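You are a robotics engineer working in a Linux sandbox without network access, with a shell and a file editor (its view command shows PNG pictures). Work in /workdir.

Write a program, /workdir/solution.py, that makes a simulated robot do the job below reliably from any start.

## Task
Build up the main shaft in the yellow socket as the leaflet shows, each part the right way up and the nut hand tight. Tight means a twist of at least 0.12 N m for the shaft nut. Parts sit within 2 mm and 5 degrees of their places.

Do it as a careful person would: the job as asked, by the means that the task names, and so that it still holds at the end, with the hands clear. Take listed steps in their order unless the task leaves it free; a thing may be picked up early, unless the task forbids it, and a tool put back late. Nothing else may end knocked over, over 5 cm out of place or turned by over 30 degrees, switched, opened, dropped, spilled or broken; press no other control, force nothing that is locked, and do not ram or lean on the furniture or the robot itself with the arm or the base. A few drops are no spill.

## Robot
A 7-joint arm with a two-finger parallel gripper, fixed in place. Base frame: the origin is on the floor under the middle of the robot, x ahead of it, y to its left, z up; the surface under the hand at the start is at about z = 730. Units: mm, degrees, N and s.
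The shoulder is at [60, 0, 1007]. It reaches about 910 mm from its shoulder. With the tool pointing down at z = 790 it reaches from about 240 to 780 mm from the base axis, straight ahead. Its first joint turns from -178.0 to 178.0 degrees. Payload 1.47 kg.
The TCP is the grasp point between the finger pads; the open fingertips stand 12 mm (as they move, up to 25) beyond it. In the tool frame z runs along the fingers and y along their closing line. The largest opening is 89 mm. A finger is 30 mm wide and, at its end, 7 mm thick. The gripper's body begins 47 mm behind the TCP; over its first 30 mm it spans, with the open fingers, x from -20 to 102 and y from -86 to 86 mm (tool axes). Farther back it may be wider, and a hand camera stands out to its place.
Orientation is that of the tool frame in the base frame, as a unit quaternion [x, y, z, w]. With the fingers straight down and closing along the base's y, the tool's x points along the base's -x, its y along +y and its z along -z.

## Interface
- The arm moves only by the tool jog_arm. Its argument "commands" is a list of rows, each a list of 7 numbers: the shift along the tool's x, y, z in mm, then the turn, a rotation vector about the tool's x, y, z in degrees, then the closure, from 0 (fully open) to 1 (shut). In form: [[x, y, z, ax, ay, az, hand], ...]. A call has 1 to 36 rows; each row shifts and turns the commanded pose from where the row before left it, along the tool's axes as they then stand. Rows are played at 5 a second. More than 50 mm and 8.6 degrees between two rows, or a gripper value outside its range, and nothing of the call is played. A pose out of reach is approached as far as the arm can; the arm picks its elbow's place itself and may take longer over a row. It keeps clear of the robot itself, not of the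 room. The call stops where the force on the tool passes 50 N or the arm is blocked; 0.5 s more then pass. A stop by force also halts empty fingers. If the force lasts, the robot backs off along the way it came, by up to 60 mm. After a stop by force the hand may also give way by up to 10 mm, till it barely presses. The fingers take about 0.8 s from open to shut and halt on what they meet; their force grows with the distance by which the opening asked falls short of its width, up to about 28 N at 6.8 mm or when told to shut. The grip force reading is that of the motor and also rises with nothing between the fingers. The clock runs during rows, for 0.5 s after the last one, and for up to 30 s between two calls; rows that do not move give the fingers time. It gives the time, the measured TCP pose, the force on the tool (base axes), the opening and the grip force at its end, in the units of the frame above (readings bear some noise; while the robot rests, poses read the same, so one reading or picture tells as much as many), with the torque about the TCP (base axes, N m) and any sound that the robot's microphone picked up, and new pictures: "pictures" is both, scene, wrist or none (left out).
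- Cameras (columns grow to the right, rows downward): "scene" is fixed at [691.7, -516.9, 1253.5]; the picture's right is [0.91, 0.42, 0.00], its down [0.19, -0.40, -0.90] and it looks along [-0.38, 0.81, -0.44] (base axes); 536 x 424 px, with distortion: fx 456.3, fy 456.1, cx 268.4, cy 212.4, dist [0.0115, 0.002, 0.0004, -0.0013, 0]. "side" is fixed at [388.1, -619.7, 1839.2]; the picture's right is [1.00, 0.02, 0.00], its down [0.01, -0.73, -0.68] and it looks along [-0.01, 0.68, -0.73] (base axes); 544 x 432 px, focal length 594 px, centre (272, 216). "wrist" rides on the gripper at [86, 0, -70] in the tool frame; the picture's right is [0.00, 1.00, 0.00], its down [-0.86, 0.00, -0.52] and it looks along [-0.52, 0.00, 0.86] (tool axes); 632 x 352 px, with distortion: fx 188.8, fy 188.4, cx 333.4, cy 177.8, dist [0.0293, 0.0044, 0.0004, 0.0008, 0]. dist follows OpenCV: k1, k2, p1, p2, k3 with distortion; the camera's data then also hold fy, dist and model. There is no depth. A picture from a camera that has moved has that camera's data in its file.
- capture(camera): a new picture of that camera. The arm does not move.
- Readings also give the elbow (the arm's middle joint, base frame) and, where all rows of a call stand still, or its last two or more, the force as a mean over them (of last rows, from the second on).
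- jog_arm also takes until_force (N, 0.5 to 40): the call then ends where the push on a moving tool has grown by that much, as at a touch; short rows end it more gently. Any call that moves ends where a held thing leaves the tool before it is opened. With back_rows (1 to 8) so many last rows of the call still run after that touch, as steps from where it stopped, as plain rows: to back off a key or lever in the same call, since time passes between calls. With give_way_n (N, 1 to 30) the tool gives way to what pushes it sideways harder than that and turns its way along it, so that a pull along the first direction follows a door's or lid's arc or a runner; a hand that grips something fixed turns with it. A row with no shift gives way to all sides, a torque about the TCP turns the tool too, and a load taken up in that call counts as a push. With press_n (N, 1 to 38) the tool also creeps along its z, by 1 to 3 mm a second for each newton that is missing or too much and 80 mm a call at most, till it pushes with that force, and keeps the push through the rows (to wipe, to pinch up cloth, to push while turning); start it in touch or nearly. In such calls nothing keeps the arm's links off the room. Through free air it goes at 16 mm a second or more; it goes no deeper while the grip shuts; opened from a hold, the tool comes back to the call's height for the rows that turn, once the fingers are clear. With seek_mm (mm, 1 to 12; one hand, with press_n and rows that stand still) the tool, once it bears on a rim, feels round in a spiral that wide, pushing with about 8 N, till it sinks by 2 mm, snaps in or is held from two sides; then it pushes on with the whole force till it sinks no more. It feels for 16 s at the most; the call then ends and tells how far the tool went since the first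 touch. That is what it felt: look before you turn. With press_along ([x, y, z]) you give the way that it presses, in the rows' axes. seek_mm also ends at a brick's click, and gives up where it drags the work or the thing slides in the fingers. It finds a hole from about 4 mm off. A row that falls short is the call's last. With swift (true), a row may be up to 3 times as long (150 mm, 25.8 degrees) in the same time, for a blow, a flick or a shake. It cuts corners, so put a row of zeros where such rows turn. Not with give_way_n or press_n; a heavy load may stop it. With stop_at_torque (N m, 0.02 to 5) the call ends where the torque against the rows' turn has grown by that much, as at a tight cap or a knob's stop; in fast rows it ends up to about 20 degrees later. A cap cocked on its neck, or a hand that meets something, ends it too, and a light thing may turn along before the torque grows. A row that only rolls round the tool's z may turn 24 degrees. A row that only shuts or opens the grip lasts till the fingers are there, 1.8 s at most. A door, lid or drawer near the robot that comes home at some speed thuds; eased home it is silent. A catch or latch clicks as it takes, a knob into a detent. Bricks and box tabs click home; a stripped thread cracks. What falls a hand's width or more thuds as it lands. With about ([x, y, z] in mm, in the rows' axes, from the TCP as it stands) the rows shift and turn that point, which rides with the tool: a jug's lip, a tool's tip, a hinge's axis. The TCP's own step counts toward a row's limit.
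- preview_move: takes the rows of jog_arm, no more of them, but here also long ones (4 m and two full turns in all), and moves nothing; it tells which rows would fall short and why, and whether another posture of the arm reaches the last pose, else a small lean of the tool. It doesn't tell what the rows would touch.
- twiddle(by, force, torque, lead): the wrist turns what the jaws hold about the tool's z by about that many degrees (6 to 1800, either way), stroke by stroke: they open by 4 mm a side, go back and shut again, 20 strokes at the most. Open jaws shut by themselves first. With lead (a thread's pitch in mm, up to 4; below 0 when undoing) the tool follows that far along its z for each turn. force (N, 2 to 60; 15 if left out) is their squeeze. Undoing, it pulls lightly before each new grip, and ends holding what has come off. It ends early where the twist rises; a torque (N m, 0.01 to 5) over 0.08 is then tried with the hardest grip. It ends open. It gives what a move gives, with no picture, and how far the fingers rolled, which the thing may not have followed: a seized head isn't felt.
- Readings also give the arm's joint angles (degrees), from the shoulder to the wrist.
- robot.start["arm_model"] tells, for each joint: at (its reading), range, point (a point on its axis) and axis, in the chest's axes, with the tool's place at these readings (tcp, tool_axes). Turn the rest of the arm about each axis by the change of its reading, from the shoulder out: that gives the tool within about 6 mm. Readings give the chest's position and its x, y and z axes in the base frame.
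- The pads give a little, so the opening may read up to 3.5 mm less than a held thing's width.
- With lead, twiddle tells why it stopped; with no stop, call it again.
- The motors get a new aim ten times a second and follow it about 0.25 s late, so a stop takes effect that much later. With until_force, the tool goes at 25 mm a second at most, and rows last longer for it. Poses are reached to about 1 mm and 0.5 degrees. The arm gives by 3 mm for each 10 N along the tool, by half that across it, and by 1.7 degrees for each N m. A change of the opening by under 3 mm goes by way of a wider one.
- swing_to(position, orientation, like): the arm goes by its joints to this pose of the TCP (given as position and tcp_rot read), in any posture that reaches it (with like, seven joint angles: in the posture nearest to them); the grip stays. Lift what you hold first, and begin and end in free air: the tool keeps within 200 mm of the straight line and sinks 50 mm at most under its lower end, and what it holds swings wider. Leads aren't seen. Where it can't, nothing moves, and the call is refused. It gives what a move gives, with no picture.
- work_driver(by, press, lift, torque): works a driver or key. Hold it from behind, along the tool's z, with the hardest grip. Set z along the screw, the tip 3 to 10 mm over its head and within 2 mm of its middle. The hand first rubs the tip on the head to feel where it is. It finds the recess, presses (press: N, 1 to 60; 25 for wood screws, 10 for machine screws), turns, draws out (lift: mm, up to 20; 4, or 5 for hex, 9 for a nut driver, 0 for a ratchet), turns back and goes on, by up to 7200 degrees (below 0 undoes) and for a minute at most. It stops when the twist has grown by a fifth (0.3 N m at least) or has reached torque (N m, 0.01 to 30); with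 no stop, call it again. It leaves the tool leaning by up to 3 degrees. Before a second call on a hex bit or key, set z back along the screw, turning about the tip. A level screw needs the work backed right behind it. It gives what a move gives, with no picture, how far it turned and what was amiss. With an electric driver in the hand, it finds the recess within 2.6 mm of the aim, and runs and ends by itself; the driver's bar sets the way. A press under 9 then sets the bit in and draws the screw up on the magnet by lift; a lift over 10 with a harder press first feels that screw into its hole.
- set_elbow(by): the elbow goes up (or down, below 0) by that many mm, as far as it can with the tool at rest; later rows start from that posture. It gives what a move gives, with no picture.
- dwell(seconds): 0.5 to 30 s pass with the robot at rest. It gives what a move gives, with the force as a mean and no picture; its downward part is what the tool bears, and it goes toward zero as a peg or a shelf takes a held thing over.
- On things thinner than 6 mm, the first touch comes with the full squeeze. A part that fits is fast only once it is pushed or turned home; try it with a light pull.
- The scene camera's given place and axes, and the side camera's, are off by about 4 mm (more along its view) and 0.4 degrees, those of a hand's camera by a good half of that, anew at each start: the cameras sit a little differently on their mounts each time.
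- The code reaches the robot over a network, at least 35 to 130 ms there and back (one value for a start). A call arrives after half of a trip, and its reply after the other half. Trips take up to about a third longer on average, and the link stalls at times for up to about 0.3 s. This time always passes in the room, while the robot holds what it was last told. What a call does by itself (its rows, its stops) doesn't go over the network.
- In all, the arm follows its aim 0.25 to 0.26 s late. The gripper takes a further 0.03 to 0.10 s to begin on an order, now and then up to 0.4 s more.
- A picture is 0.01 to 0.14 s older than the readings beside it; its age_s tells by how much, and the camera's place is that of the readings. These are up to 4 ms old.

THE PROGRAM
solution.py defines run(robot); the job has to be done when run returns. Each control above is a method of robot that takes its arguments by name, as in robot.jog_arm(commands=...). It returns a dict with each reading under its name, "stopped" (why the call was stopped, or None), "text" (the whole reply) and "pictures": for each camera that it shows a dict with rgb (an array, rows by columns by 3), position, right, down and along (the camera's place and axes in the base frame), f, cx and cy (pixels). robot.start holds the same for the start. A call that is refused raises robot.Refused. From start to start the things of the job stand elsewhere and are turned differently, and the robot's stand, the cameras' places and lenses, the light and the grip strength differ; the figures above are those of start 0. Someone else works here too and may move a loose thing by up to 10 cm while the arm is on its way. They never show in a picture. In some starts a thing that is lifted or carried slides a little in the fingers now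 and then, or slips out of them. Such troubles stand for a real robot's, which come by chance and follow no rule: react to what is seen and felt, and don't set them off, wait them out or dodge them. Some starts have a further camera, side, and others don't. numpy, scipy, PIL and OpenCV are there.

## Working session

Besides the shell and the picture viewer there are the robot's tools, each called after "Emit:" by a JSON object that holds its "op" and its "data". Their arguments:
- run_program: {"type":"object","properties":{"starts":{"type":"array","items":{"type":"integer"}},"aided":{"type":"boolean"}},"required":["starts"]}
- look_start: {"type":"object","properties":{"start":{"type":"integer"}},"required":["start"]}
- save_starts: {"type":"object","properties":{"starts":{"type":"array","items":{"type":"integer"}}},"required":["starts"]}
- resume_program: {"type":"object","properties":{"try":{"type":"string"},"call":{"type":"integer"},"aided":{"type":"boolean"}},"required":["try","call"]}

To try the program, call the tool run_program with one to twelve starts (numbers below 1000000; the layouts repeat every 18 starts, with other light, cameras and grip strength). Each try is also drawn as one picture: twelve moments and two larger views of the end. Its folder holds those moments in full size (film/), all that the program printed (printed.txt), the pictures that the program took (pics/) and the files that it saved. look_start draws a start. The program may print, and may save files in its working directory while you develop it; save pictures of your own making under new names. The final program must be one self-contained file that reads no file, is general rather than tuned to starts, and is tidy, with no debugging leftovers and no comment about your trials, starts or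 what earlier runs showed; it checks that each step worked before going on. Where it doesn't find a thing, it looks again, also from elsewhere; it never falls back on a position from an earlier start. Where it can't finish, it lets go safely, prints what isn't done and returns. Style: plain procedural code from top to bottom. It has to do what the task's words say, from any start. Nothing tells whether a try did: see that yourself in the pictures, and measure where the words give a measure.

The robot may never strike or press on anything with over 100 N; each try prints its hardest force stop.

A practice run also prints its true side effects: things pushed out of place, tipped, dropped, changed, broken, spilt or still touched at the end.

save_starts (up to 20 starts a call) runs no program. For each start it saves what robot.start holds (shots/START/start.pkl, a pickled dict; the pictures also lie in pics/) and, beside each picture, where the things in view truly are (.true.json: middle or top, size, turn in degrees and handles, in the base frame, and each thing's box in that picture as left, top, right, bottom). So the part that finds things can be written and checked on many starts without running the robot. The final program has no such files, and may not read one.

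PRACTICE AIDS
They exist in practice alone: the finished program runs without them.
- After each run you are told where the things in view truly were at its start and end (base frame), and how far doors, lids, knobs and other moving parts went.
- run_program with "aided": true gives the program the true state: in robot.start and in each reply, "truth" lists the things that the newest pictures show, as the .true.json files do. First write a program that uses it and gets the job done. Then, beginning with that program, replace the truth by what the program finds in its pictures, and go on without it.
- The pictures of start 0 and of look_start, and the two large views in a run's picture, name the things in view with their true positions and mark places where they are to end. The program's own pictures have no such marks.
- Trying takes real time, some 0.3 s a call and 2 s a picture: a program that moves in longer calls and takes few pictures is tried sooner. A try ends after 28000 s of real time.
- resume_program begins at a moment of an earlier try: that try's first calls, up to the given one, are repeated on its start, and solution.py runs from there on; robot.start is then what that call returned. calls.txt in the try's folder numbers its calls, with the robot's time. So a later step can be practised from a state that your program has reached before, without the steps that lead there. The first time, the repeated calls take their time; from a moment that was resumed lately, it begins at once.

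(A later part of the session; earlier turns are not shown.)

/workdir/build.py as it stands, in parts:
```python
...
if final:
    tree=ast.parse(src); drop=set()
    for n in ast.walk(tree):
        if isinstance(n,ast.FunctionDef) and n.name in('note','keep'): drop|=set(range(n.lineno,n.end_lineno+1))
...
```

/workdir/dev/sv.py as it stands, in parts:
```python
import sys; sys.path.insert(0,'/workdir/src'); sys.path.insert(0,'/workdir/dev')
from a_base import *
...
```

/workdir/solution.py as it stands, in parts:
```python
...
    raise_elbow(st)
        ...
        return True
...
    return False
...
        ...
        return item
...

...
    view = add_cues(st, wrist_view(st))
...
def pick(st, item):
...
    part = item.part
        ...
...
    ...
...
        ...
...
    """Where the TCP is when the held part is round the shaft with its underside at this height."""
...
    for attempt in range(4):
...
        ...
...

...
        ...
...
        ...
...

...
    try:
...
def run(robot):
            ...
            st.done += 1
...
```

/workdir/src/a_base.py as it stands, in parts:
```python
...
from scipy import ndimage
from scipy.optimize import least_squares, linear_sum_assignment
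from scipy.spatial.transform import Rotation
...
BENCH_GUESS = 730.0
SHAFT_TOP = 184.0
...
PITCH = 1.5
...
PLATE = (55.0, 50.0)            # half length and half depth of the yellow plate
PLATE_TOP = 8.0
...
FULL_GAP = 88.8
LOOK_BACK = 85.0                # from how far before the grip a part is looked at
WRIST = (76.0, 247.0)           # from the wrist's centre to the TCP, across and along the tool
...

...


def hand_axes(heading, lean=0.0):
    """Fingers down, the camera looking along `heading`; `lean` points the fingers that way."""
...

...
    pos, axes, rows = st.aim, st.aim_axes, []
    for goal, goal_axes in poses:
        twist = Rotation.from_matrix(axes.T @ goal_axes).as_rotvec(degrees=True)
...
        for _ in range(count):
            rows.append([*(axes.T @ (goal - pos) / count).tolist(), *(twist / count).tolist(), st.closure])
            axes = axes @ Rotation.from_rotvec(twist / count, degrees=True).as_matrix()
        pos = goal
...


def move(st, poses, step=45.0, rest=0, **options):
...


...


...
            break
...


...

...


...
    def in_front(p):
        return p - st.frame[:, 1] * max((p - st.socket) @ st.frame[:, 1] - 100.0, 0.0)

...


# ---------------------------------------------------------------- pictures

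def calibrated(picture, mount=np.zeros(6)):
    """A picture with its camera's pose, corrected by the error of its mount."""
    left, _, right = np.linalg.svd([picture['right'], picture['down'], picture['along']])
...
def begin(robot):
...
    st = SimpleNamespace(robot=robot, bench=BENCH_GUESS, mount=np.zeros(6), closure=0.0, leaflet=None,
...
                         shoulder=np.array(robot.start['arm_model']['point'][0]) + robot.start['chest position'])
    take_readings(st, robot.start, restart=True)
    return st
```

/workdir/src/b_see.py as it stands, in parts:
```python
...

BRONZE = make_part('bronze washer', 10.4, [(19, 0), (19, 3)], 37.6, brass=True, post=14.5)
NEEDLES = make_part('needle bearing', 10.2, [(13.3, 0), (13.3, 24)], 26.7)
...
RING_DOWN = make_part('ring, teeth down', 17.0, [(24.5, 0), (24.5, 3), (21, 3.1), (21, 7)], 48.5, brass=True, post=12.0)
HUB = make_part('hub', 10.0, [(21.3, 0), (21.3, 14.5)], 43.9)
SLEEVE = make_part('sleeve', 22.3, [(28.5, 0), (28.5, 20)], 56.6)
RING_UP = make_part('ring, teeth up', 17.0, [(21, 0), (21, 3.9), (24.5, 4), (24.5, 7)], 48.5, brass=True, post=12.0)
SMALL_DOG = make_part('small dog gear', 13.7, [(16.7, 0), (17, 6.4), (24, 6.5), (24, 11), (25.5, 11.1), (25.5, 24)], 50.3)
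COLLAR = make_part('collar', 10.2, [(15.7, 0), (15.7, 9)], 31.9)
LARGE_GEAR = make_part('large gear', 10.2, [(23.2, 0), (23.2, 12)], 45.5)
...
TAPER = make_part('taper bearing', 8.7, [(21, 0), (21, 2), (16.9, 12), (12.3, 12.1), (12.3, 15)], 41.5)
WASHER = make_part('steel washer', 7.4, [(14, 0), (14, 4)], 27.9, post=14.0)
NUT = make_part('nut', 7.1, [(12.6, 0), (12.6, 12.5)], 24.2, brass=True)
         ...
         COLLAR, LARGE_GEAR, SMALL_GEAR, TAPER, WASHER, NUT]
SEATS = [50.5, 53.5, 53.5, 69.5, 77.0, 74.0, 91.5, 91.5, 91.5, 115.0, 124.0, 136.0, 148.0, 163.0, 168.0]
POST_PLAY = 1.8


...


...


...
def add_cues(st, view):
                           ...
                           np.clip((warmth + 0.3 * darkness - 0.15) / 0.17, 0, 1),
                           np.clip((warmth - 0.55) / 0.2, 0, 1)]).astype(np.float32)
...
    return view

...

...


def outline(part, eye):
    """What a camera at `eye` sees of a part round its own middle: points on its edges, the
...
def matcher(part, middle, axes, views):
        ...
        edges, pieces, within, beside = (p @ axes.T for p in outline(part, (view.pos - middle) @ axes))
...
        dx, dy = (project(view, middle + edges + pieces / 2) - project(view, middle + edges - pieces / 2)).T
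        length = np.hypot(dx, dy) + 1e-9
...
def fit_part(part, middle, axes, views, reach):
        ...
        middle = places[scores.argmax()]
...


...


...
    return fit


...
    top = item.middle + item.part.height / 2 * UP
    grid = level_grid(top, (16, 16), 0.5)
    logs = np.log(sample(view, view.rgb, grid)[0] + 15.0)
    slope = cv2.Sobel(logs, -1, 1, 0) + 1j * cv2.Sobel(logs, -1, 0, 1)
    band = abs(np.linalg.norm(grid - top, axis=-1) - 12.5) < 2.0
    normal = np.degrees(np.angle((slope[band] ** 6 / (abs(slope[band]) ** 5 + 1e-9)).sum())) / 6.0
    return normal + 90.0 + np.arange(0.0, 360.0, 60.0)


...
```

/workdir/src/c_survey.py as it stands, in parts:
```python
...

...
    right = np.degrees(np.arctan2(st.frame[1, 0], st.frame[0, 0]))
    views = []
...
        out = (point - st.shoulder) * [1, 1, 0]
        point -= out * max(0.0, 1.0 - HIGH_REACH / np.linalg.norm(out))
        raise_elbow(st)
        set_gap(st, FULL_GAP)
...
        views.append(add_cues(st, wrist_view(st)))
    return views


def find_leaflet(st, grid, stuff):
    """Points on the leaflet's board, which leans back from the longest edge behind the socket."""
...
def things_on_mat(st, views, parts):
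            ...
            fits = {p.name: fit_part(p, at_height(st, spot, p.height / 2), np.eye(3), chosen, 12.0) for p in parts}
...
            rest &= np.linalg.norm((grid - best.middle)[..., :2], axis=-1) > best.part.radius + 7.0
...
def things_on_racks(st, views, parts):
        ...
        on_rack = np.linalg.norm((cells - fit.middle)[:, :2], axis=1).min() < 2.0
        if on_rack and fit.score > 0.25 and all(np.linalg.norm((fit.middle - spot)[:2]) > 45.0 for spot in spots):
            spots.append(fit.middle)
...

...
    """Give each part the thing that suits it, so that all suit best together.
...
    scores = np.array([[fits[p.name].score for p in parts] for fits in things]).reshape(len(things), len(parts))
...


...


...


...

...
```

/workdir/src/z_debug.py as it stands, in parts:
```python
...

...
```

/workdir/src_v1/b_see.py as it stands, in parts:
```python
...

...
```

```bash
cd /workdir && cp -r src src_v1 && python3 - <<'E'
import re
def sub(f,a,b,n=1):
    t=open(f).read(); assert t.count(a)>=1,(f,a); open(f,'w').write(t.replace(a,b,n))
A='src/a_base.py'
sub(A,"from scipy.optimize import least_squares, linear_sum_assignment, minimize","from scipy.optimize import least_squares, linear_sum_assignment")
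sub(A,"SHAFT_TOP = 184.0\n","SHAFT_TOP = 184.0\nSHAFT_RADIUS = 10.0\nTHREAD_START = 177.5            # where the nut's underside comes to rest before it is turned\nPITCH = 1.5\nHAND_TIGHT = 0.25               # N m\n")
sub(A,"LOOK_BACK = 65.0 ","LOOK_BACK = 85.0 ")
sub(A,'''def move(st, poses, step=45.0, rest=0, **options):
    """Go through (position, axes) poses in straight lines; True if the hand got to the last."""
    pos, axes, rows = st.aim, st.aim_axes, []
    for goal, goal_axes in poses:
        goal = np.asarray(goal, float)
        twist = Rotation.from_matrix(axes.T @ goal_axes).as_rotvec(degrees=True)
        count = int(np.ceil(max(np.linalg.norm(goal - pos) / step, np.linalg.norm(twist) / 8.4, 0.5)))
        for _ in range(count):
            rows.append([*(axes.T @ (goal - pos) / count).tolist(), *(twist / count).tolist(), st.closure])
            axes = axes @ Rotation.from_rotvec(twist / count, degrees=True).as_matrix()
        pos = goal
    rows += [[0.0] * 6 + [st.closure]] * rest
    return play(st, rows, (pos, axes), **options) and np.linalg.norm(st.pos - pos) < 8.0
''','''def rows_through(st, poses, step, twist_step):
    """Rows that lead through (position, axes) poses in straight lines."""
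    pos, axes, rows = st.aim, st.aim_axes, []
    for goal, goal_axes in poses:
        twist = Rotation.from_matrix(axes.T @ goal_axes).as_rotvec(degrees=True)
        count = int(np.ceil(max(np.linalg.norm(goal - pos) / step, np.linalg.norm(twist) / twist_step) - 1e-6))
        for _ in range(count):
            rows.append([*(axes.T @ (goal - pos) / count).tolist(), *(twist / count).tolist(), st.closure])
            axes = axes @ Rotation.from_rotvec(twist / count, degrees=True).as_matrix()
        pos = goal
    return rows or [[0.0] * 6 + [st.closure]]


def move(st, poses, step=45.0, rest=0, **options):
    """Go through the poses; True if the hand got to the last."""
    rows = rows_through(st, poses, step, 8.4) + [[0.0] * 6 + [st.closure]] * rest
    pos, axes = poses[-1]
    return (play(st, rows, (pos, axes), **options) and np.linalg.norm(st.pos - pos) < 8.0
            and angle_between(st.axes, axes) < 4.0)


def within_reach(st, poses):
    reply = st.robot.preview_move(commands=rows_through(st, poses, 1000.0, 90.0))
    note('  preview', reply)
    return 'short' not in reply['text']


def feel_way(st, goal):
    """Go gently to `goal` or to whatever is in the way; gives how far short of it the hand stops."""
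    short, gap = np.inf, st.gap
    while not move(st, [(goal, st.aim_axes)], step=4.0, rest=1, until_force=4.0) and abs(st.gap - gap) < 6.0:
        before, short = short, np.linalg.norm(st.pos - goal)
        if short < 2.0 or short > before - 1.0:
            break
    return np.linalg.norm(st.pos - goal)
''')
sub(A,'''def hand_axes(heading''','''def angle_between(axes, other):
    return np.degrees(np.arccos(np.clip(((axes * other).sum() - 1.0) / 2.0, -1.0, 1.0)))


def hand_axes(heading''')
sub(A,'''

# ---------------------------------------------------------------- pictures
''','''

def way_out(st, pos, axes):
    """From a pose among the things on the bench: back along the tool's z, then up to travel."""
    rise = max(st.bench + OVER_SHAFT + max(abs(lean_of(axes)) - 30.0, 0.0) - pos[2], 0.0)
    back = pos - min(rise / -axes[2, 2], 120.0) * axes[:, 2]
    return [(back, axes), (np.array([back[0], back[1], pos[2] + rise]), axes)]


def travel(st, point, axes):
    """Poses that take the hand up, across in front of the leaflet, and down to this pose."""
    def in_front(p):
        return p - st.frame[:, 1] * max((p - st.socket) @ st.frame[:, 1] - 100.0, 0.0)

    out, into = way_out(st, st.aim, st.aim_axes), way_out(st, point, axes)[::-1]
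    start, end = in_front(out[-1][0]), in_front(into[0][0])
    across = way_to(st, end, heading_of(axes), lean_of(axes), start)
    return out + [(start, st.aim_axes)] + across + into + [(point, axes)]


# ---------------------------------------------------------------- pictures
''')
sub(A,'''    st = SimpleNamespace(robot=robot, bench=BENCH_GUESS, mount=np.zeros(6), closure=0.0, leaflet=None,
                         items=[], done=0,
                         shoulder=np.array(robot.start['arm_model']['point'][0]) + robot.start['chest position'])
''','''    """What the program knows. `done` counts the parts in place; `doubts` and `blocked` list the
    sightings and the hand poses that came to nothing."""
    st = SimpleNamespace(robot=robot, bench=BENCH_GUESS, mount=np.zeros(6), closure=0.0, leaflet=None,
                         items=[], held=None, done=0, doubts=[], blocked=[],
                         shoulder=np.array(robot.start['arm_model']['point'][0]) + robot.start['chest position'])
''')
B='src/b_see.py'
sub(B,"[(14, 0), (14, 3)], 27.9, post=14.5)","[(14, 0), (14, 4)], 27.9, post=14.0)")
sub(B,"163.0, 166.0]","163.0, 168.0]")
sub(B,"[(21.3, 0), (21.3, 14.5)], 43.7)","[(21.3, 0), (21.3, 14.5)], 43.9)")
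sub(B,"[(19, 0), (19, 3)], 38.0,","[(19, 0), (19, 3)], 37.6,")
sub(B,"[(15.7, 0), (15.7, 9)], 31.5)","[(15.7, 0), (15.7, 9)], 31.9)")
sub(B,"(28.5, 20)], 56.9)","(28.5, 20)], 56.6)")
sub(B,"POST_PLAY = 1.8\n",'''POST_PLAY = 1.8


def underside(part, axes):
    """How far the part reaches below its middle when it is turned like this."""
    return (part.radii * np.hypot(axes[0, 2], axes[1, 2]) - (part.heights - part.height / 2) * axes[2, 2]).max()


def tilt_of(axes):
    return np.degrees(np.arccos(np.clip(axes[2, 2], -1.0, 1.0)))
''')
sub(B,"""                           np.clip((warmth - 0.55) / 0.2, 0, 1)]).astype(np.float32)
""","""                           np.clip((warmth - 0.55) / 0.2, 0, 1)]).astype(np.float32)
    view.socket = st.socket
""")
sub(B,'''def outline(part, eye):''','''def behind_shaft(view, points):
    """Which points the shaft hides from a view."""
    start, line = points - view.socket, view.pos - points
    share = np.clip(-(start * line)[:, :2].sum(1) / (line * line)[:, :2].sum(1), 0.0, 1.0)
    nearest = start + share[:, None] * line
    return (share > 0) & (np.hypot(nearest[:, 0], nearest[:, 1]) < SHAFT_RADIUS + 1.0) & (nearest[:, 2] < SHAFT_TOP)


def outline(part, eye):''')
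sub(B,'''        dx, dy = (project(''','''        shown = ~behind_shaft(view, middle + edges)
        edges, pieces = edges[shown], pieces[shown]
        dx, dy = (project(''')
sub(B,'''    return SimpleNamespace(part=part, middle=middle, axes=axes, score=scores.max(), racked=False)
''','''    return SimpleNamespace(part=part, middle=middle, axes=axes, score=scores.max(), on='bench', flats=None)


def best_of(fits):
    return max(fits, key=lambda fit: fit.score)


def refine(fit, views):
    """Improve a fit by shifting and tilting it freely."""
    steps = np.stack(np.meshgrid(*[np.arange(-2.0, 3.0)] * 3), -1).reshape(-1, 3)
    for angle in (8.0, 8.0, 4.0, 4.0, 2.0):
        places, start = fit.middle + steps * angle / 8.0, fit.axes
        for axes in [start] + [start @ turn(axis, way * angle) for axis in 'xy' for way in (1, -1)]:
            scores = matcher(fit.part, fit.middle, axes, views)(places)
            if scores.max() > fit.score:
                fit.middle, fit.axes, fit.score = places[scores.argmax()], axes, scores.max()
    return fit


def nut_flats(view, item):
    """The headings at which the pads meet two flats of an upright nut."""
    top = item.middle + item.part.height / 2 * UP
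    grid = level_grid(top, (16, 16), 0.5)
    logs = np.log(sample(view, view.rgb, grid)[0] + 15.0)
    slope = cv2.Sobel(logs, -1, 1, 0) + 1j * cv2.Sobel(logs, -1, 0, 1)
    band = abs(np.linalg.norm(grid - top, axis=-1) - 12.5) < 2.0
    normal = np.degrees(np.angle((slope[band] ** 6 / (abs(slope[band]) ** 5 + 1e-9)).sum())) / 6.0
    return normal + 90.0 + np.arange(0.0, 360.0, 60.0)
''')
C='src/c_survey.py'
t=open(C).read()
i=t.index('def look_over_bench'); j=t.index('def find_leaflet')
t=t[:i]+'''def look_over_bench(st, offset):
    """Wrist pictures of the whole mat; `offset` shifts the places they are taken from."""
    right = np.degrees(np.arctan2(st.frame[1, 0], st.frame[0, 0]))
    views = []
    for x, y, turned, lean in ((-50, 90, 180, 0), (-230, 140, 180, 14), (-270, -20, -90, 0), (-90, -20, -90, 0),
                               (90, -20, -90, 0), (270, -20, -90, 0), (230, 140, 0, 14), (50, 90, 0, 0)):
        axes = hand_axes(right + turned, lean)
        point = st.socket + st.frame @ (np.array([x, y, OVER_SHAFT + 80.0]) + offset) - axes @ CAMERA
        out = (point - st.shoulder) * [1, 1, 0]
        point -= out * max(0.0, 1.0 - HIGH_REACH / np.linalg.norm(out))
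        raise_elbow(st)
        set_gap(st, FULL_GAP)
        move(st, travel(st, point, axes), rest=1, pictures='wrist')
        views.append(add_cues(st, wrist_view(st)))
    return views


'''+t[j:]
t=t.replace("best = max(fits.values(), key=lambda fit: fit.score)","best = best_of(fits.values())")
t=t.replace("fit.score > 0.3 and all","fit.score > 0.25 and all")
i=t.index('def share_out')
t=t[:i]+'''def share_out(st, things, parts):
    """Give each part the thing that suits it, so that all suit best together.
    Things left over keep their best fit, but with no score."""
    for fit in (fit for fits in things for fit in fits.values()):
        fit.score *= 0.7 ** sum(part is fit.part and np.linalg.norm(place - fit.middle) < 6.0 for part, place in st.doubts)
    scores = np.array([[fits[p.name].score for p in parts] for fits in things]).reshape(len(things), len(parts))
    shared = {i: things[i][parts[j].name] for i, j in zip(*linear_sum_assignment(-scores))}
    for i, fits in enumerate(things):
        if i not in shared:
            shared[i] = best_of(fits.values())
            shared[i].score = 0.0
    return list(shared.values())


def survey(st, offset=(0.0, 0.0, 0.0)):
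    """Look over the bench and note where the parts are that are still to go on."""
    st.views = look_over_bench(st, offset)
    if st.leaflet is None:
        map_fixtures(st, st.views)
    racked = [part for part in ORDER[st.done:] if part.post]
    loose = [part for part in ORDER[st.done:] if not part.post]
    st.items = share_out(st, things_on_mat(st, st.views, loose), loose)
    for item in share_out(st, things_on_racks(st, st.views, racked), racked) if racked else []:
        item.on = 'post'
        st.items.append(item)
    note('survey', '; '.join(f'{f.part.name[:9]} {((f.middle - st.socket) @ st.frame)[:2].round()} {f.score:.2f}' for f in st.items))
    keep(st, 'survey')


def noted(st, part):
    """The part as the last survey saw it, if it was plain to see. Steel on a grey rack is faint."""
    items = [item for item in st.items if item.part is part and item.score > (0.28 if part is WASHER else 0.6)]
    return best_of(items) if items else None


def support(st, point):
    """The height of the mat or plate under a point."""
    if (abs((point - st.socket) @ st.frame)[:2] < PLATE).all():
        return PLATE_TOP
    return RACK_TOP if (np.linalg.norm((st.racks - point)[:, :2], axis=1) < 3.0).any() else 0.0


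def fit_any_way(st, part, spot, views):
    """The best fit near `spot` of a part that may lie any way up, or lean on something."""
    flat, tilted = [], []
    for tilt, step in ((0, 360), (180, 360), (15, 60), (165, 60), (32, 45), (148, 45), (60, 30), (120, 30), (90, 15)):
        for direction in range(0, 360, step) if part.sided or tilt <= 90 else []:
            axes = turn('z', direction) @ turn('y', tilt)
            fit = fit_part(part, at_height(st, spot, support(st, spot) + underside(part, axes)), axes, views, 15.0)
            (tilted if tilt % 180 else flat).append(fit)
    tilted = [refine(fit, views) for fit in sorted(tilted, key=lambda fit: -fit.score)[:4]]
    lying = best_of(flat)
    note('    anyway', [round(f.score, 2) for f in flat], [(round(f.score, 2), round(tilt_of(f.axes)), round(f.middle[2] - st.bench)) for f in tilted])
    return best_of([lying] + [fit for fit in tilted if fit.score > lying.score + 0.06
                              and (6.0 < tilt_of(fit.axes) < 174.0 or fit.middle[2] > lying.middle[2] + 6.0)])
'''
open(C,'w').write(t)
E
cat > src/d_job.py <<'E'
from c_survey import *
# ---------------------------------------------------------------- planning where the hand goes

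def rim(centre, radius, axes=np.eye(3)):
    angles = np.arange(0.0, 2 * np.pi, 3.0 / radius)
    return centre + radius * np.c_[np.cos(angles), np.sin(angles)] @ axes[:, :2].T


def obstacles(st, near, but=None):
    """Points on everything round `near` that the hand must keep clear of, except the item `but`."""
    drums = [(26.0, 30.0), (20.0, SEATS[0]), (7.0, SHAFT_TOP)] + [(SHAFT_RADIUS, h) for h in range(60, 165, 10)]
    drums += [(part.radius, seat + part.heights[part.radii == part.radius].max())
              for part, seat in zip(ORDER[:st.done], SEATS)]
    points = [rim(st.socket + height * UP, radius) for radius, height in drums]
    points += [rim(item.middle + item.part.height / 2 * UP, item.part.radius + 0.5) for item in st.items
               if but is None or np.linalg.norm((item.middle - but.middle)[:2]) > 20.0]
    plate = level_grid(st.socket + PLATE_TOP * UP, PLATE, 2.5, st.frame).reshape(-1, 3)
    points += [plate, st.racks, st.leaflet.points]
    for x in (st.mat[0, 0] - 45.0, st.mat[1, 0] + 45.0):      # the work places on either side
        points.append(st.socket + np.linspace([x, st.mat[0, 1], 200.0], [x, 350.0, 200.0], 100) @ st.frame.T)
    points = np.concatenate(points)
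    return points[np.linalg.norm((points - near)[:, :2], axis=1) < 150.0 + points[:, 2] - st.bench]


def wrist_centre(st, pos, axes):
    joint = pos - WRIST[1] * axes[:, 2]
    across = (st.shoulder - joint) - (st.shoulder - joint) @ axes[:, 2] * axes[:, 2]
    return joint + WRIST[0] * across / np.linalg.norm(across)


def clearance(st, points, pos, axes, grip, gap):
    """The room left to a hand that comes along its z to this pose and shuts from `gap` to `grip`.
    The hand is a set of boxes: (x from, x to, y from, y to, z to), the same on either side."""
    tip = fingertip(grip)
    boxes = np.array([(-16, 16, grip / 2, gap / 2 + 8, tip), (-16, 16, grip / 2, gap / 2 + 14, tip - 12),
                      (-16, 16, grip / 2, gap / 2 + 30, -12), (-16, 16, 14, 52 + 0.38 * gap, -35),
                      (-21, 28, -50, 50, -PALM), (-38, 38, -45, 45, -100), (-47, 47, -47, 47, -140),
                      (-56, 0, -18, 18, -82), (0, 109, -20, 20, -58)])
    local = (points - pos) @ axes
    x, y, z = local[(local[:, 2] < -5.0) | (abs(local[:, :2]) < (40.0, gap / 2 + 40.0)).all(1)].T[:, :, None]
    outside = np.stack([np.maximum(boxes[:, 0] - x, x - boxes[:, 1]),
                        np.maximum(boxes[:, 2] - abs(y), abs(y) - boxes[:, 3]), z - boxes[:, 4]])
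    room = np.linalg.norm(np.maximum(outside, 0.0), axis=0) + np.minimum(outside.max(0), 0.0)
    room[:, :2] *= 2.0                           # the fingertips are placed more exactly than the rest
    over_bench = pos[2] - st.bench + boxes[4:, :2] * axes[2, 0] + boxes[4:, 4:] * axes[2, 2]
    wrist = wrist_centre(st, pos, axes)
    round_wrist = min(np.linalg.norm(points - wrist, axis=1).min(initial=200.0), wrist[2] - st.bench) - 60.0
    return min(room.min(initial=100.0), over_bench.min(), round_wrist)


def arm_room(st, pos, axes):
    """The reach that the arm has to spare at a pose and on the way to it; none where it was stopped before."""
    if abs(wrist_angle(st, pos, heading_of(axes))) > WRIST_RANGE or any(
            np.linalg.norm(pos - p) < 20.0 and angle_between(axes, a) < 16.0 for p, a in st.blocked):
        return -np.inf
    return WRIST_REACH - max(np.linalg.norm(wrist_centre(st, p, axes) - st.shoulder)
                             for p in (pos, way_out(st, pos, axes)[-1][0]))


def square_lean(item, heading):
    """The lean at which a hand at this heading points down along the part's own axis."""
    up = item.axes[:, 2]
    return np.degrees(np.arctan2(-up @ turn('z', heading)[:, 0], up[2]))


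def grip_position(item, axes, offset):
    """Where the TCP goes so that the pads cover the part's widest band with their lowest corner
    clear of what it lies on. The part comes to lie `offset` off the middle of the pads."""
    part = item.part
    band = part.heights[part.radii == part.radius].mean()
    centre = item.middle + (band - part.height / 2) * item.axes[:, 2]
    lift = {'post': -5.0, 'shaft': min(1.5, band - 4.5), 'bench': 1.5 if part.height > 8.0 else -0.3}[item.on]
    corner = max(item.middle[2] - underside(part, item.axes) + lift, centre[2] - 16.0)
    lean = np.radians(lean_of(axes))
    inset = min(max(centre[2] - corner, 4.0) / np.tan(2.0 * abs(lean) + 1e-6), 15.0 * np.cos(lean))
    aside = offset + np.sign(lean) * (15.0 * np.cos(lean) - inset)
    tip = np.array([centre[0], centre[1], corner + 15.0 * abs(np.sin(lean))]) + aside * np.cross(axes[:, 1], UP)
    return tip - fingertip(part.grip) * axes[:, 2]


def grip_headings(item):
    """The headings at which the closing line can cross the part squarely."""
    if 8.0 < tilt_of(item.axes) < 172.0:
        return np.degrees(np.arctan2(item.axes[1, 2], item.axes[0, 2])) + np.array([0.0, 180.0])
    return np.arange(0.0, 360.0, 10.0) if item.flats is None else item.flats


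def plan_grip(st, item, headings, back=0.0):
    """The plainest grip that leaves the hand room, that the arm can take, and that lets it turn
    a fallen part upright. With `back`, the hand is to stop that far short of the grip."""
    points = obstacles(st, item.middle, item)
    leans = (0, 9, -9, 18, -18, 27, -27, 35, -35) + (() if back else (42, -45, -55))
    choices = [(0.25 * abs(lean) + 0.3 * abs(offset) + 0.5 * (11.0 - wider), lean, offset, wider) for lean in leans
               for offset in ((0, 6, -6) if abs(lean) < 20 else (0,)) for wider in (11.0, 6.0)]
    best = None
    for cost, lean, offset, wider in sorted(choices):
        if best and best.merit > 12.0 - cost:
            break
        for heading in headings:
            axes = hand_axes(heading, lean)
            pos = grip_position(item, axes, offset) - back * axes[:, 2]
            gap = FULL_GAP if back else 2 * item.part.radius + wider
            room = arm_room(st, pos, axes)
            if room > -3.0:
                room = min(room, clearance(st, points, pos, axes, item.part.grip, gap))
            askew = 0.0 if back else max(abs(wrap(lean - square_lean(item, heading))) - 42.0, 0.0)
            merit = (min(3.0 * room - 8.0, room, 11.0 + 0.03 * room) - cost - 0.5 * askew
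                     - 0.005 * abs(wrist_angle(st, pos, heading)))
            if room > -3.0 and (best is None or merit > best.merit) and (
                    abs(lean) < 30 or within_reach(st, travel(st, pos, axes))):
                best = SimpleNamespace(merit=merit, room=room, pos=pos, axes=axes, offset=offset, gap=gap)
    note('  plan', best and (round(best.merit), round(best.room), round(heading_of(best.axes)), round(lean_of(best.axes)), best.offset, best.gap))
    return best


def free_spots(st, room):
    """Places on the mat in front of the leaflet with this much room all round."""
    spots = st.grid[::10, ::10][st.floor[::10, ::10]] * [1, 1, 0] + st.bench * UP
    local = (spots - st.socket) @ st.frame
    spots = spots[(local[:, :2] > st.mat[0] + 70.0).all(1) & (local[:, :2] < (st.mat[1, 0] - 70.0, 60.0)).all(1)]
    return [spot for spot in spots
            if np.linalg.norm((obstacles(st, spot) - spot)[:, :2], axis=1).min(initial=200.0) > room]


def plan_set_down(st, held):
    """A pose that leaves the held part on a free spot as near upright as the hand can turn it, so
    that it stands or topples the right way up; failing that, as it lay. Gives (position, axes, drop)."""
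    spots = [spot for room in (75.0, 55.0, 40.0) for spot in sorted(
        free_spots(st, room), key=lambda spot: np.linalg.norm(spot - st.socket + 110.0 * st.frame[:, 1]))[:24:3]]
    leans = [lean for lean in np.r_[held.level, -62.0:63.0:6.2] if abs(lean) < 63.0 and abs(wrap(lean - held.level)) < 78.0]
    for lean in sorted(leans, key=lambda lean: abs(wrap(lean - held.level)))[:4] + [lean_of(st.aim_axes)]:
        for drop in (0.0, 12.0, 24.0, 36.0):
            for spot in spots:
                points = obstacles(st, spot)
                for heading in heading_of(st.aim_axes) + np.array([0, 30, -30, 60, -60, 90, -90, 120, -120, 150, -150, 180]):
                    axes = hand_axes(heading, lean)
                    pos = spot + (underside(held.part, axes @ held.axes) + drop) * UP - axes @ held.middle
                    if (arm_room(st, pos, axes) > 10.0 and clearance(st, points, pos, axes, held.gap, held.gap + 20.0) > 7.0
                            and within_reach(st, travel(st, pos, axes))):
                        return pos, axes, drop
    raise GiveUp('there is no free place to set a part down')


def low_way(st, held):
    """Poses that keep the held part just above the other things up to a free spot near the shaft."""
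    axes = st.aim_axes
    start = st.aim + 42.0 * axes[:, 2] / axes[2, 2]
    spots = [spot + (start[2] - st.bench) * UP for spot in free_spots(st, held.part.radius + 15.0)]
    spots.sort(key=lambda spot: np.linalg.norm(spot - start) + 3.0 * np.linalg.norm((spot - st.socket)[:2]))
    for spot in spots[:40:2]:
        if all(clearance(st, obstacles(st, p), p, axes, 0.0, held.gap) > 12.0 and arm_room(st, p, axes) > 0.0
               for p in np.linspace(start, spot, 16)[1:]):
            return [(start, axes), (spot, axes)]
    return [(start, axes)]
E
cat > src/e_run.py <<'E'
from d_job import *
# ---------------------------------------------------------------- looking closely

def approach(st, pos, axes, **options):
    """Travel to a pose; True if the hand got there."""
    raise_elbow(st)
    if move(st, travel(st, pos, axes), rest=1, **options):
        return True
    note('  approach failed', st.pos - pos, st.reply['text'])
    return False


def examine(st, part, spot):
    """Look at a spot closely from several sides; gives the part as it lies there, or None."""
    probe = fit_part(part, at_height(st, spot, part.height / 2), np.eye(3), st.views[:1], 0.0)
    probe.middle = at_height(st, spot, support(st, spot) + part.height / 2)
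    views = []
    for heading in bearing(st, spot) + np.array([-45.0, -135.0, 135.0, 45.0]):
        plan = plan_grip(st, probe, heading + np.arange(-40.0, 41.0, 20.0), back=65.0)
        set_gap(st, FULL_GAP)
        if plan and plan.room > 8.0 and approach(st, plan.pos, plan.axes, pictures='wrist'):
            views.append(add_cues(st, wrist_view(st)))
    if not views:
        return None
    keep(st, 'examine', views, part=part.name, middle=spot)
    item = fit_any_way(st, part, spot, views)
    item = fit_any_way(st, part, item.middle, views)
    note('  examine', part.name, len(views), (item.middle - st.socket) @ st.frame, 'tilt', tilt_of(item.axes), item.score)
    if not part.sided and item.axes[2, 2] < 0:
        item.axes = item.axes @ turn('x', 180.0)
    return item if item.score > (0.4 if part is WASHER else 0.55) else None


def look_at_shaft(st, part):
    """The part as it lies round the shaft, seen from two sides, with whether it is in its seat."""
    seat = st.socket + (SEATS[st.done] + part.height / 2) * UP
    point = at_height(st, seat, np.clip(SEATS[st.done] + part.height + 75.0, SHAFT_TOP - PALM + 15.0, OVER_SHAFT))
    heading = heading_of(st.aim_axes)
    set_gap(st, FULL_GAP)
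    approach(st, point, hand_axes(heading), pictures='wrist')
    views = [add_cues(st, wrist_view(st))]
    heading += np.copysign(150.0, wrist_angle(st, point, heading))
    move(st, way_to(st, point, heading), rest=1, pictures='wrist')
    views.append(add_cues(st, wrist_view(st)))
    keep(st, 'seat', views, part=part.name)
    play_room = max(part.bore - SHAFT_RADIUS, 0.0) // 1.5 * 1.5
    fits = [fit_part(part, seat + rise * UP, np.eye(3), views, play_room)
            for rise in np.arange(-1.5, SHAFT_TOP + 1.0 - SEATS[st.done], 1.5)]
    item = best_of(fits)
    home = best_of(fit_part(part, seat + rise * UP, np.eye(3), views, 0.0) for rise in (-1.5, 0.0, 1.5, 3.0))
    note('  seat', part.name, 'home', home.middle - seat, home.score, 'best', item.middle - seat, item.score)
    item = home if home.score > item.score - 0.06 else refine(item, views)
    item.on, item.seated = 'shaft', item is home
    return item


def search(st, part, fallen):
    """Find a part that is not where it was noted. One that has fallen may lie any way up."""
    for offset in ((0.0, 0.0, 0.0), (35.0, 25.0, 45.0)):
        survey(st, offset)
        if noted(st, part) and not fallen:
            return noted(st, part)
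        on_mat = [item.middle for item in st.items if item.on == 'bench' and (item.part is part or item.score < 0.7)]
        on_plates = [spot for spot in st.grid[::14, ::14].reshape(-1, 3)
                     if support(st, spot) and np.linalg.norm((spot - st.socket)[:2]) > 30.0]
        for spots in (on_mat, on_plates):
            fits = [fit_any_way(st, part, spot, views) for spot in spots for views in [best_views(st, st.views, spot)] if views]
            fits = [fit for fit in fits if all(np.linalg.norm((fit.middle - item.middle)[:2]) > 8.0 for item in st.items
                                               if item.part is not part and item.score > 0.7)]
            for fit in sorted(fits, key=lambda fit: -fit.score)[:2]:
                item = examine(st, part, fit.middle) if fit.score > 0.35 else None
                if item:
                    return item
    item = look_at_shaft(st, part)
    if fallen and item.score > 0.4:
        return item
    raise GiveUp(f'the {part.name} was not found')


# ---------------------------------------------------------------- taking and leaving a part

def still_there(st, item):
    """Match the part again in the picture at hand, and correct its place."""
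    view = add_cues(st, wrist_view(st))
    fit = fit_part(item.part, item.middle, item.axes, [view], 9.0)
    note('  look', item.part.name, (fit.middle - item.middle)[:2], fit.score, 'at', (fit.middle - st.socket) @ st.frame)
    keep(st, 'look', [view], part=item.part.name, middle=fit.middle)
    if fit.score < 0.6 * item.score:
        return False
    item.middle = fit.middle
    if item.part is NUT:
        item.flats = nut_flats(view, item)
    return True


def pick(st, item):
    """Grip the part where it lies; gives how it sits in the hand, or None if it is not there."""
    part = item.part
    for attempt in range(5):
        plan = plan_grip(st, item, grip_headings(item))
        if plan is None:
            raise GiveUp(f'the {part.name} lies where the hand cannot grip it')
        axes = plan.axes
        set_gap(st, plan.gap)
        if approach(st, plan.pos - LOOK_BACK * axes[:, 2], axes, pictures='wrist'):
            if item.on != 'shaft' and not still_there(st, item):
                return None
            if abs(wrap(grip_headings(item) - heading_of(axes))).min() > 6.0:
                continue
            pos = grip_position(item, axes, plan.offset)
            move(st, [(pos - 36.0 * axes[:, 2], axes)], step=25.0, rest=1)
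            if feel_way(st, pos) < 3.0:
                break
            note('  descent', st.pos - pos, st.reply['text'])
        st.blocked.append((plan.pos, axes))
    else:
        return None
    middle, part_axes = (item.middle - st.pos) @ st.axes * [1, 0, 1], st.axes.T @ item.axes
    work_fingers(st, 0.0)
    note('  grip', part.name, st.gap, 'err', (st.pos - pos) @ axes, 'F', st.reply['wrist_force'])
    if not -1.1 < st.gap - part.grip < (4.5 if part is NUT else 1.1):
        work_fingers(st, plan.gap)
        return None
    st.items = [other for other in st.items if np.linalg.norm((other.middle - item.middle)[:2]) > 20.0]
    st.held = SimpleNamespace(part=part, middle=middle, axes=part_axes, gap=st.gap,
                              level=wrap(lean_of(axes) - square_lean(item, heading_of(axes))))
    return st.held


def holding(st):
    """Whether the part is still between the pads."""
    if st.held and abs(st.gap - st.held.gap) > 6.0:
        note('  LOST', (st.pos - st.socket) @ st.frame, st.reply['text'])
        st.held = None
    return st.held is not None


def let_go(st):
    """Open just enough for the part to slide out straight, then wider."""
    if holding(st):
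        work_fingers(st, st.gap + 1.5)
        work_fingers(st, 2 * st.held.part.radius + 12.0)
    st.held = None


def set_down(st):
    """Leave the held part on a free spot of the mat; gives that spot, or None if it fell on the way."""
    held = st.held
    for attempt in range(4):
        pos, axes, drop = plan_set_down(st, held)
        note('  set down', (pos - st.socket) @ st.frame, heading_of(axes), lean_of(axes), 'level', held.level, 'drop', drop)
        there = approach(st, pos + 25.0 * UP, axes)
        if there:
            feel_way(st, pos - (0.0 if drop else 5.0) * UP)
        if not holding(st):
            return None
        if there:
            break
        st.blocked.append((pos, axes))
    spot = st.pos + st.axes @ held.middle
    topples = (axes @ held.axes)[:, 2] * [1, 1, 0]
    work_fingers(st, min(2 * held.part.radius + 20.0, FULL_GAP))
    st.held = None
    return spot + 0.6 * held.part.radius * topples * -1.0


# ---------------------------------------------------------------- putting it on the shaft

def over_shaft(st, axes, bottom):
    """Where the TCP is when the held part is round the shaft with its underside at this height."""
    return st.socket + (bottom + st.held.part.height / 2) * UP - axes @ st.held.middle


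def held_bottom(st):
    return (st.pos + st.axes @ st.held.middle - st.socket)[2] - st.held.part.height / 2


def carry(st):
    """Bring the held part upright over the shaft; True if it is there and still held."""
    heading = heading_of(st.aim_axes)
    roll = wrist_angle(st, st.socket, heading)
    axes = hand_axes(heading + roll - np.clip(roll, -130.0, 130.0), st.held.level)
    hover = over_shaft(st, axes, SHAFT_TOP + 14.0)
    move(st, low_way(st, st.held))
    for attempt in range(3):
        if not holding(st):
            return False
        poses = travel(st, at_height(st, hover, OVER_SHAFT), axes)
        if move(st, poses + [(hover, axes)], rest=1):
            return holding(st)
        note('  carry', st.pos, st.gap, st.reply['text'])
    return False


def lower(st, aside=0.0):
    """Lower the held part round the shaft, to its seat or till the palm nears the shaft's tip."""
    axes, lowest = st.aim_axes, SEATS[st.done] - 3.0
    if lean_of(axes) < 30.0:
        lowest = max(lowest, SHAFT_TOP - st.held.part.height / 2 + (st.held.middle[2] + PALM - 4.5) / axes[2, 2])
    goal = over_shaft(st, axes, lowest) + aside
    move(st, [(goal * [1, 1, 0] + st.aim[2] * UP, axes)], step=10.0, rest=1)
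    feel_way(st, goal)
    note('  lower', st.held.part.name, 'bottom', held_bottom(st), 'goal', lowest, 'e', (st.pos + st.axes @ st.held.middle - st.socket)[:2], st.gap)
    return held_bottom(st)


def thread_on(st):
    """Get the part over the shaft's tip, feeling round for the bore if it stands on the tip."""
    along, across = np.cross(st.aim_axes[:, 1], UP), st.aim_axes[:, 1]
    tries = [a * along + b * across for a, b in ((0, 0), (1.5, 0), (-1.5, 0), (0, 1.5), (0, -1.5), (3.5, 0), (-3.5, 0))]
    depths = []
    for aside in tries:
        depths.append(lower(st, aside))
        if not holding(st) or depths[-1] < SHAFT_TOP - 3.5:
            return True
        shift(st, (max(depths) + 5.0 - depths[-1]) * UP, step=10.0)
    if holding(st) and np.ptp(depths) > 3.5:     # it hangs lower in the fingers, and one try did go in
        shift(st, 8.0 * UP, step=10.0)
        return lower(st, tries[np.argmin(depths)]) < min(depths) + 1.5
    return not holding(st)


def centre_up(st):
    """A part with a wide bore falls unguided, so it must hang true over its seat."""
    for attempt in range(4):
        error = (st.pos + st.axes @ st.held.middle - st.socket) * [1, 1, 0]
        if st.held.part.bore < SHAFT_RADIUS + 2.0 or np.linalg.norm(error) < 0.4:
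            break
        note('    centre', error[:2])
        shift(st, -error, rest=1)


def put_on(st, part):
    """Bring one part into its seat, or the nut on to its thread."""
    item, fallen, regrips = noted(st, part), False, 0
    for attempt in range(12):
        item = item or search(st, part, fallen)
        on_shaft = item.on == 'shaft'
        if on_shaft and (item.seated or part is NUT):
            return
        regrips += on_shaft
        if regrips > 4:
            break
        if not pick(st, item):
            st.doubts.append((part, item.middle))
            item = look_at_shaft(st, part) if on_shaft else None
            continue
        fallen, item = True, None
        if on_shaft:
            shift(st, 3.0 * UP, step=5.0)
            lower(st)
        elif not (-36.0 < st.held.level < 36.0 and carry(st) and thread_on(st)):
            spot = set_down(st) if holding(st) else None
            item = None if spot is None else examine(st, part, spot)
            continue
        if holding(st):
            centre_up(st)
        let_go(st)
        if part is NUT:
            return
        item = look_at_shaft(st, part)
    raise GiveUp(f'the {part.name} could not be seated')


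def twiddle(st, by):
    reply = st.robot.twiddle(by=by, force=20, torque=HAND_TIGHT, lead=np.copysign(PITCH, by))
    take_readings(st, reply, restart=True)
    set_gap(st, st.gap)
    note('  twiddle', st.pos - st.socket, reply['text'])
    return reply


def tighten_nut(st):
    """Run the nut down from straight above till it is hand tight on the washer."""
    flats, bottom = heading_of(st.aim_axes) + np.arange(0.0, 360.0, 60.0), THREAD_START
    for attempt in range(3):
        heading = min(flats, key=lambda heading: abs(wrist_angle(st, st.socket, heading)))
        point = at_height(st, st.socket, bottom + 2.0 + fingertip(NUT.grip))
        set_gap(st, 2 * NUT.radius + 14.0)
        approach(st, point + 16.0 * UP, hand_axes(heading))
        feel_way(st, point)
        tight = any('torque asked' in twiddle(st, 1000)['text'] for _ in range(4))
        nut = look_at_shaft(st, NUT)
        if tight and nut.seated:
            return
        bottom = min(nut.middle[2] - st.bench - NUT.height / 2, THREAD_START)
        flats = nut_flats(wrist_view(st), nut)
    raise GiveUp('the nut could not be tightened')


# ---------------------------------------------------------------- the job

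def withdraw(st):
    """Leave nothing in the hand, and take the hand clear."""
    try:
        if holding(st):
            set_down(st)
    except (GiveUp, st.robot.Refused):
        feel_way(st, at_height(st, st.aim, 0.0))
        let_go(st)
    move(st, way_out(st, st.aim, st.aim_axes))
    set_gap(st, FULL_GAP)
    shift(st, 30.0 * UP)


def run(robot):
    st = begin(robot)
    try:
        measure_socket(st, spot_socket(st))
        note('socket', st.socket, st.mount, st.frame[:, 1])
        survey(st)
        for part in ORDER:
            note('PART', st.done + 2, part.name, 'clock', st.reply['clock'])
            put_on(st, part)
            if part is NUT:
                tighten_nut(st)
            st.done += 1
        print('The main shaft is built up and its nut is hand tight.')
    except (GiveUp, robot.Refused) as reason:
        print(f'Stopped: {reason}. Not done:', '; '.join(part.name for part in ORDER[st.done:]))
    withdraw(st)
    note('END', st.reply['clock'], st.robot.capture(camera='scene') and '')
E
python3 - <<'E'
t=open('/workdir/src/z_debug.py').read()
t=t[:t.index('def side_look')].rstrip()+'\n'
open('/workdir/src/z_debug.py','w').write(t)
E
python3 build.py && python3 -m pyflakes solution.py 2>/dev/null | head; cat dev/exp.py | head -20
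```

```text
1237 lines
from mot import *
def tip(g): return 12+np.sqrt(55**2-(g/2-9)**2)-42.04
def cl(g): return float(np.clip(1-g/88.8,0,1))
S=np.array([394.13,322.93]); T=730.; TOP=914.
# name: x,y,yaw,OD,h,bottom z,tip above bottom
P=dict(cu=(358.9,464.7,10,38,3,745,-2),n2=(95.1,493,-10,27,24,730,3),g4=(212.2,367.3,0,56,24,730,2),r2=(298.3,524.5,10,49,7,742,-1),hub=(476.4,253.8,-200,44,15,730,2),
 sleeve=(144.7,441.4,-45,56,22,730,2),r1=(239.2,584.9,10,49,7,741,-1),n1=(306,636,20,27,24,730,3),g10=(355,132.9,-200,53,24,730,6),spacer=(351.7,221,-270,31,9,730,1.5),
 g12=(231.1,233.5,-20,48,13,730,1.5),g13=(611.9,29.9,-200,39,13,730,1.5),taper=(309.3,418.9,-45,42,15,730,1),w=(536.1,286.7,-250,28,3,746,-1),nut=(542.5,166.8,-183,24,13,730,2))
class Arm2(Arm):
    def go(s,*w,**k): k.setdefault('resync',False); return Arm.go(s,*w,**k)
    def fine(s,p,R,tol=0.25,n=4):
        for i in range(n):
            q,Q=s.meas(); e=np.array(p)-q
            if np.hypot(*e[:2])<tol and abs(e[2])<0.6: break
            s.go((s.p+e*0.8,None),show=False)
        print('fine',i,(s.meas()[0]-p).round(2))
    def travel(s,xy,yaw,z,**k):
        H=975; y0=getattr(s,'yaw',0); w=[([s.p[0],s.p[1],max(H,s.p[2])],s.R)]
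        n=int(abs(yaw-y0)/90)+1; a=s.p[:2].copy()
        for i in range(1,n+1): w.append(([*(a+(np.array(xy)-a)*i/n),H],tool(y0+(yaw-y0)*i/n)))
```

```bash
cd /workdir && cat > dev/ed.py <<'E'
def sub(f,a,b,n=1):
    f='/workdir/src/'+{'a':'a_base','b':'b_see','c':'c_survey','d':'d_job','e':'e_run','z':'z_debug'}[f]+'.py'
    t=open(f).read(); assert t.count(a)>=1,(f,a); open(f,'w').write(t.replace(a,b,n))
def cut(f,a,b,new):
    f='/workdir/src/'+{'a':'a_base','b':'b_see','c':'c_survey','d':'d_job','e':'e_run','z':'z_debug'}[f]+'.py'
    t=open(f).read(); i=t.index(a); j=t.index(b,i+1) if b else len(t); open(f,'w').write(t[:i]+new+t[j:])
E
python3 - <<'E'
import sys; sys.path.insert(0,'/workdir/dev')
from ed import *
cut('e','def approach','def examine','')
sub('a','''

# ---------------------------------------------------------------- pictures
''','''

def approach(st, pos, axes, gap=None, **options):
    """Back out, open to `gap` and travel to a pose; True if the hand got there."""
    out = way_out(st, st.aim, st.aim_axes)
    if out[-1][0][2] > st.aim[2] + 15.0:
        move(st, out)
    if gap:
        set_gap(st, gap)
    raise_elbow(st)
    there = move(st, travel(st, pos, axes), rest=1, **options)
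    note(*(() if there else ('  approach failed', st.pos - pos, st.reply['text'])))
    return there


# ---------------------------------------------------------------- pictures
''')
sub('z',"    print(*[short","    if words: print(*[short")
sub('c','''        raise_elbow(st)
        set_gap(st, FULL_GAP)
        move(st, travel(st, point, axes), rest=1, pictures='wrist')
''','''        approach(st, point, axes, FULL_GAP, pictures='wrist')
''')
sub('b',"    return SimpleNamespace(part=part, middle=middle, axes=axes, score=scores.max(), on='bench', flats=None)","    return make_item(part, middle, axes, scores.max())")
sub('b','''def underside(part''','''def make_item(part, middle, axes, score):
    """A part as seen somewhere: on the bench, on a post or on the shaft."""
    return SimpleNamespace(part=part, middle=middle, axes=axes, score=score, on='bench', flats=None)


def underside(part''')
sub('e','''    probe = fit_part(part, at_height(st, spot, part.height / 2), np.eye(3), st.views[:1], 0.0)
    probe.middle = at_height(st, spot, support(st, spot) + part.height / 2)
''','''    probe = make_item(part, at_height(st, spot, support(st, spot) + part.height / 2), np.eye(3), 0.0)
''')
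sub('e','''        set_gap(st, FULL_GAP)
        if plan and plan.room > 8.0 and approach(st, plan.pos, plan.axes, pictures='wrist'):''','''        if plan and plan.room > 8.0 and approach(st, plan.pos, plan.axes, FULL_GAP, pictures='wrist'):''')
sub('e','''    set_gap(st, FULL_GAP)
    approach(st, point, hand_axes(heading), pictures='wrist')''','''    approach(st, point, hand_axes(heading), FULL_GAP, pictures='wrist')''')
sub('e','''        set_gap(st, plan.gap)
        if approach(st, plan.pos - LOOK_BACK * axes[:, 2], axes, pictures='wrist'):''','''        if approach(st, plan.pos - LOOK_BACK * axes[:, 2], axes, plan.gap, pictures='wrist'):''')
sub('e','''        set_gap(st, 2 * NUT.radius + 14.0)
        approach(st, point + 16.0 * UP, hand_axes(heading))''','''        approach(st, point + 16.0 * UP, hand_axes(heading), 2 * NUT.radius + 14.0)''')
sub('e','''    spot = st.pos + st.axes @ held.middle
    topples = (axes @ held.axes)[:, 2] * [1, 1, 0]
    work_fingers(st, min(2 * held.part.radius + 20.0, FULL_GAP))
    st.held = None
    return spot + 0.6 * held.part.radius * topples * -1.0
''','''    let_go(st)
    return st.pos + axes @ (held.middle - 0.6 * held.part.radius * held.axes[:, 2])
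''')
t=open('/workdir/build.py').read()
t=t.replace("ast.parse(src)\nopen","for a in sys.argv[1:]:\n    if a.endswith('.py'): src+='\\n\\n'+open(a).read()\nast.parse(src)\nopen")
open('/workdir/build.py','w').write(t)
E
cat > dev/x1.py <<'E'
def run(robot):
    st = begin(robot)
    measure_socket(st, spot_socket(st))
    survey(st)
    note(robot.preview_move(commands=[[0,0,-10,0,0,0,0]]))
    note(robot.preview_move(commands=[[0,0,-10,0,0,0,0],[900,0,0,0,0,0,0]]))
    globals()['within_reach']=lambda st,p: True
    part=RING_DOWN; item=noted(st,part)
    spot=sorted(free_spots(st,70),key=lambda s:np.linalg.norm(s-st.socket))[0]
    for k in range(20):
        held=pick(st,item)
        if not held: break
        axes=st.aim_axes
        pos=spot+(45+3.5)*UP-axes@held.middle
        if k==0: approach(st,pos,axes)
        else: move(st,[(st.aim+30*UP,axes),(pos,axes)],rest=1)
        e=[]
        for i in range(3):
            e.append((st.pos-pos)[:2].round(1).tolist()); shift(st,(pos-st.pos)*[1,1,0],rest=1)
        e.append((st.pos-pos)[:2].round(1).tolist())
        at=st.pos+st.axes@held.middle
        mode=k%4; g=[]
        if mode==1: work_fingers(st,st.gap+1.5); g.append(st.gap)
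        if mode==2: work_fingers(st,st.gap+3.2); g.append(st.gap)
        if mode==3:
            w=st.gap; work_fingers(st,w-3.2); g.append(st.gap); work_fingers(st,w+0.6); g.append(st.gap)
        work_fingers(st,61,pictures='wrist'); st.held=None
        v=add_cues(st,wrist_view(st))
        item=fit_part(part,at_height(st,at,3.5),np.eye(3),[v],12.)
        note('DROP',mode,((item.middle-at)@axes)[:2],item.score,g,e)
    withdraw(st)
E
python3 build.py dev/x1.py
```

```text
1269 lines
```

Emit:
{"op": "run_program", "data": {"starts": [7]}}

```text
start 7: the program ran to its end; ended at 155 s after 84 calls; force stops 0; side effects: none; picture: runs/018_start7/film.png
truly, at the start (base frame, mm): 
truly, at the end (base frame, mm): 
survey sleeve [-318.  -92.] 1.13; large dog [-216.  -72.] 0.88; small dog [188. -85.] 1.05; large gea [186.  36.] 1.06; hub [18. 81.] 1.31; taper bea [340.  64.] 0.89; small gea [  69. -130.] 1.03; collar [324. -72.] 1.07; needle be [94. -3.] 1.15; nut [313.  -1.] 1.08; needle be [-190. -166.] 0.95; hub [336.  67.] 0.00; bronze wa [-126.   74.] 1.17; ring, tee [-296.   74.] 1.06; ring, tee [-208.   74.] 0.98; steel was [125.  74.] 0.49
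{'stopped': None, 'text': 'every row is in reach', 'every row is in reach': '', 'pictures': {}}
{'stopped': None, 'text': 'would fall short: row 2 (row 2: the arm is stretched; short by 401.0 mm and 0.0 degrees; no clear posture reaches the last pose from here)', 'would fall short': 'row 2 (row 2: the arm is stretched; short by 401.0 mm and 0.0 degrees; no clear posture reaches the last pose from here)', 'pictures': {}}
  plan (4, 4, -110, 0, 0, np.float64(60.0))
  look ring, teeth down [-1.0, -1.0] 1.08 at [-207.74, 73.02, 15.5]
  grip ring, teeth down 48.4 err [0.81, -0.29, -0.32] F [0.7, -0.3, 0.2]
DROP 0 [1.06, -0.96] 1.06 [] [[-0.5, 2.6], [0.1, -0.1], [-0.1, -0.0], [-0.1, -0.9]]
  plan (13, 58, -120, 0, 0, np.float64(60.0))
  look ring, teeth down [0.0, 0.2] 1.09 at [-60.84, -119.96, 3.5]
  grip ring, teeth down 48.5 err [-0.18, 0.67, -0.52] F [0.5, 0.5, 3.1]
DROP 1 [0.36, -0.61] 1.07 [50.3] [[-1.6, -1.1], [-0.0, 0.2], [-0.1, 0.1], [1.2, -0.2]]
  plan (13, 57, -120, 0, 0, np.float64(60.0))
  look ring, teeth down [-0.3, 0.2] 1.08 at [-60.07, -119.15, 3.5]
  grip ring, teeth down 48.5 err [0.24, 0.06, -1.02] F [-0.1, 0.1, 0.4]
DROP 2 [0.29, -1.66] 1.06 [51.6] [[-0.2, -0.3], [-0.2, -0.3], [0.1, 0.7], [-0.1, -0.2]]
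  plan (13, 59, -120, 0, 0, np.float64(60.0))
  look ring, teeth down [0.35, 0.5] 1.1 at [-61.64, -119.91, 3.5]
  grip ring, teeth down 48.5 err [-0.45, -0.98, -0.72] F [0.4, -0.4, 0.9]
DROP 3 [-1.35, 7.55] 1.06 [48.5, 49.7] [[0.7, 0.1], [-0.6, 0.3], [0.6, -0.1], [-0.5, 0.2]]
  plan (13, 54, -110, 0, 0, np.float64(60.0))
  look ring, teeth down [0.35, 0.0] 1.08 at [-52.69, -119.2, 3.5]
  grip ring, teeth down 48.5 err [-1.22, 0.02, -0.92] F [0.4, 0.3, -0.3]
DROP 0 [-6.01, 2.74] 1.08 [] [[-0.9, -1.0], [0.7, 0.7], [-0.6, -0.2], [0.7, 0.7]]
  plan (13, 58, -110, 0, 0, np.float64(60.0))
  look ring, teeth down [0.15, 0.65] 1.1 at [-55.28, -122.82, 3.5]
  grip ring, teeth down 0.0 err [0.28, -0.31, -1.72] F [0.2, -0.8, 6.5]
```

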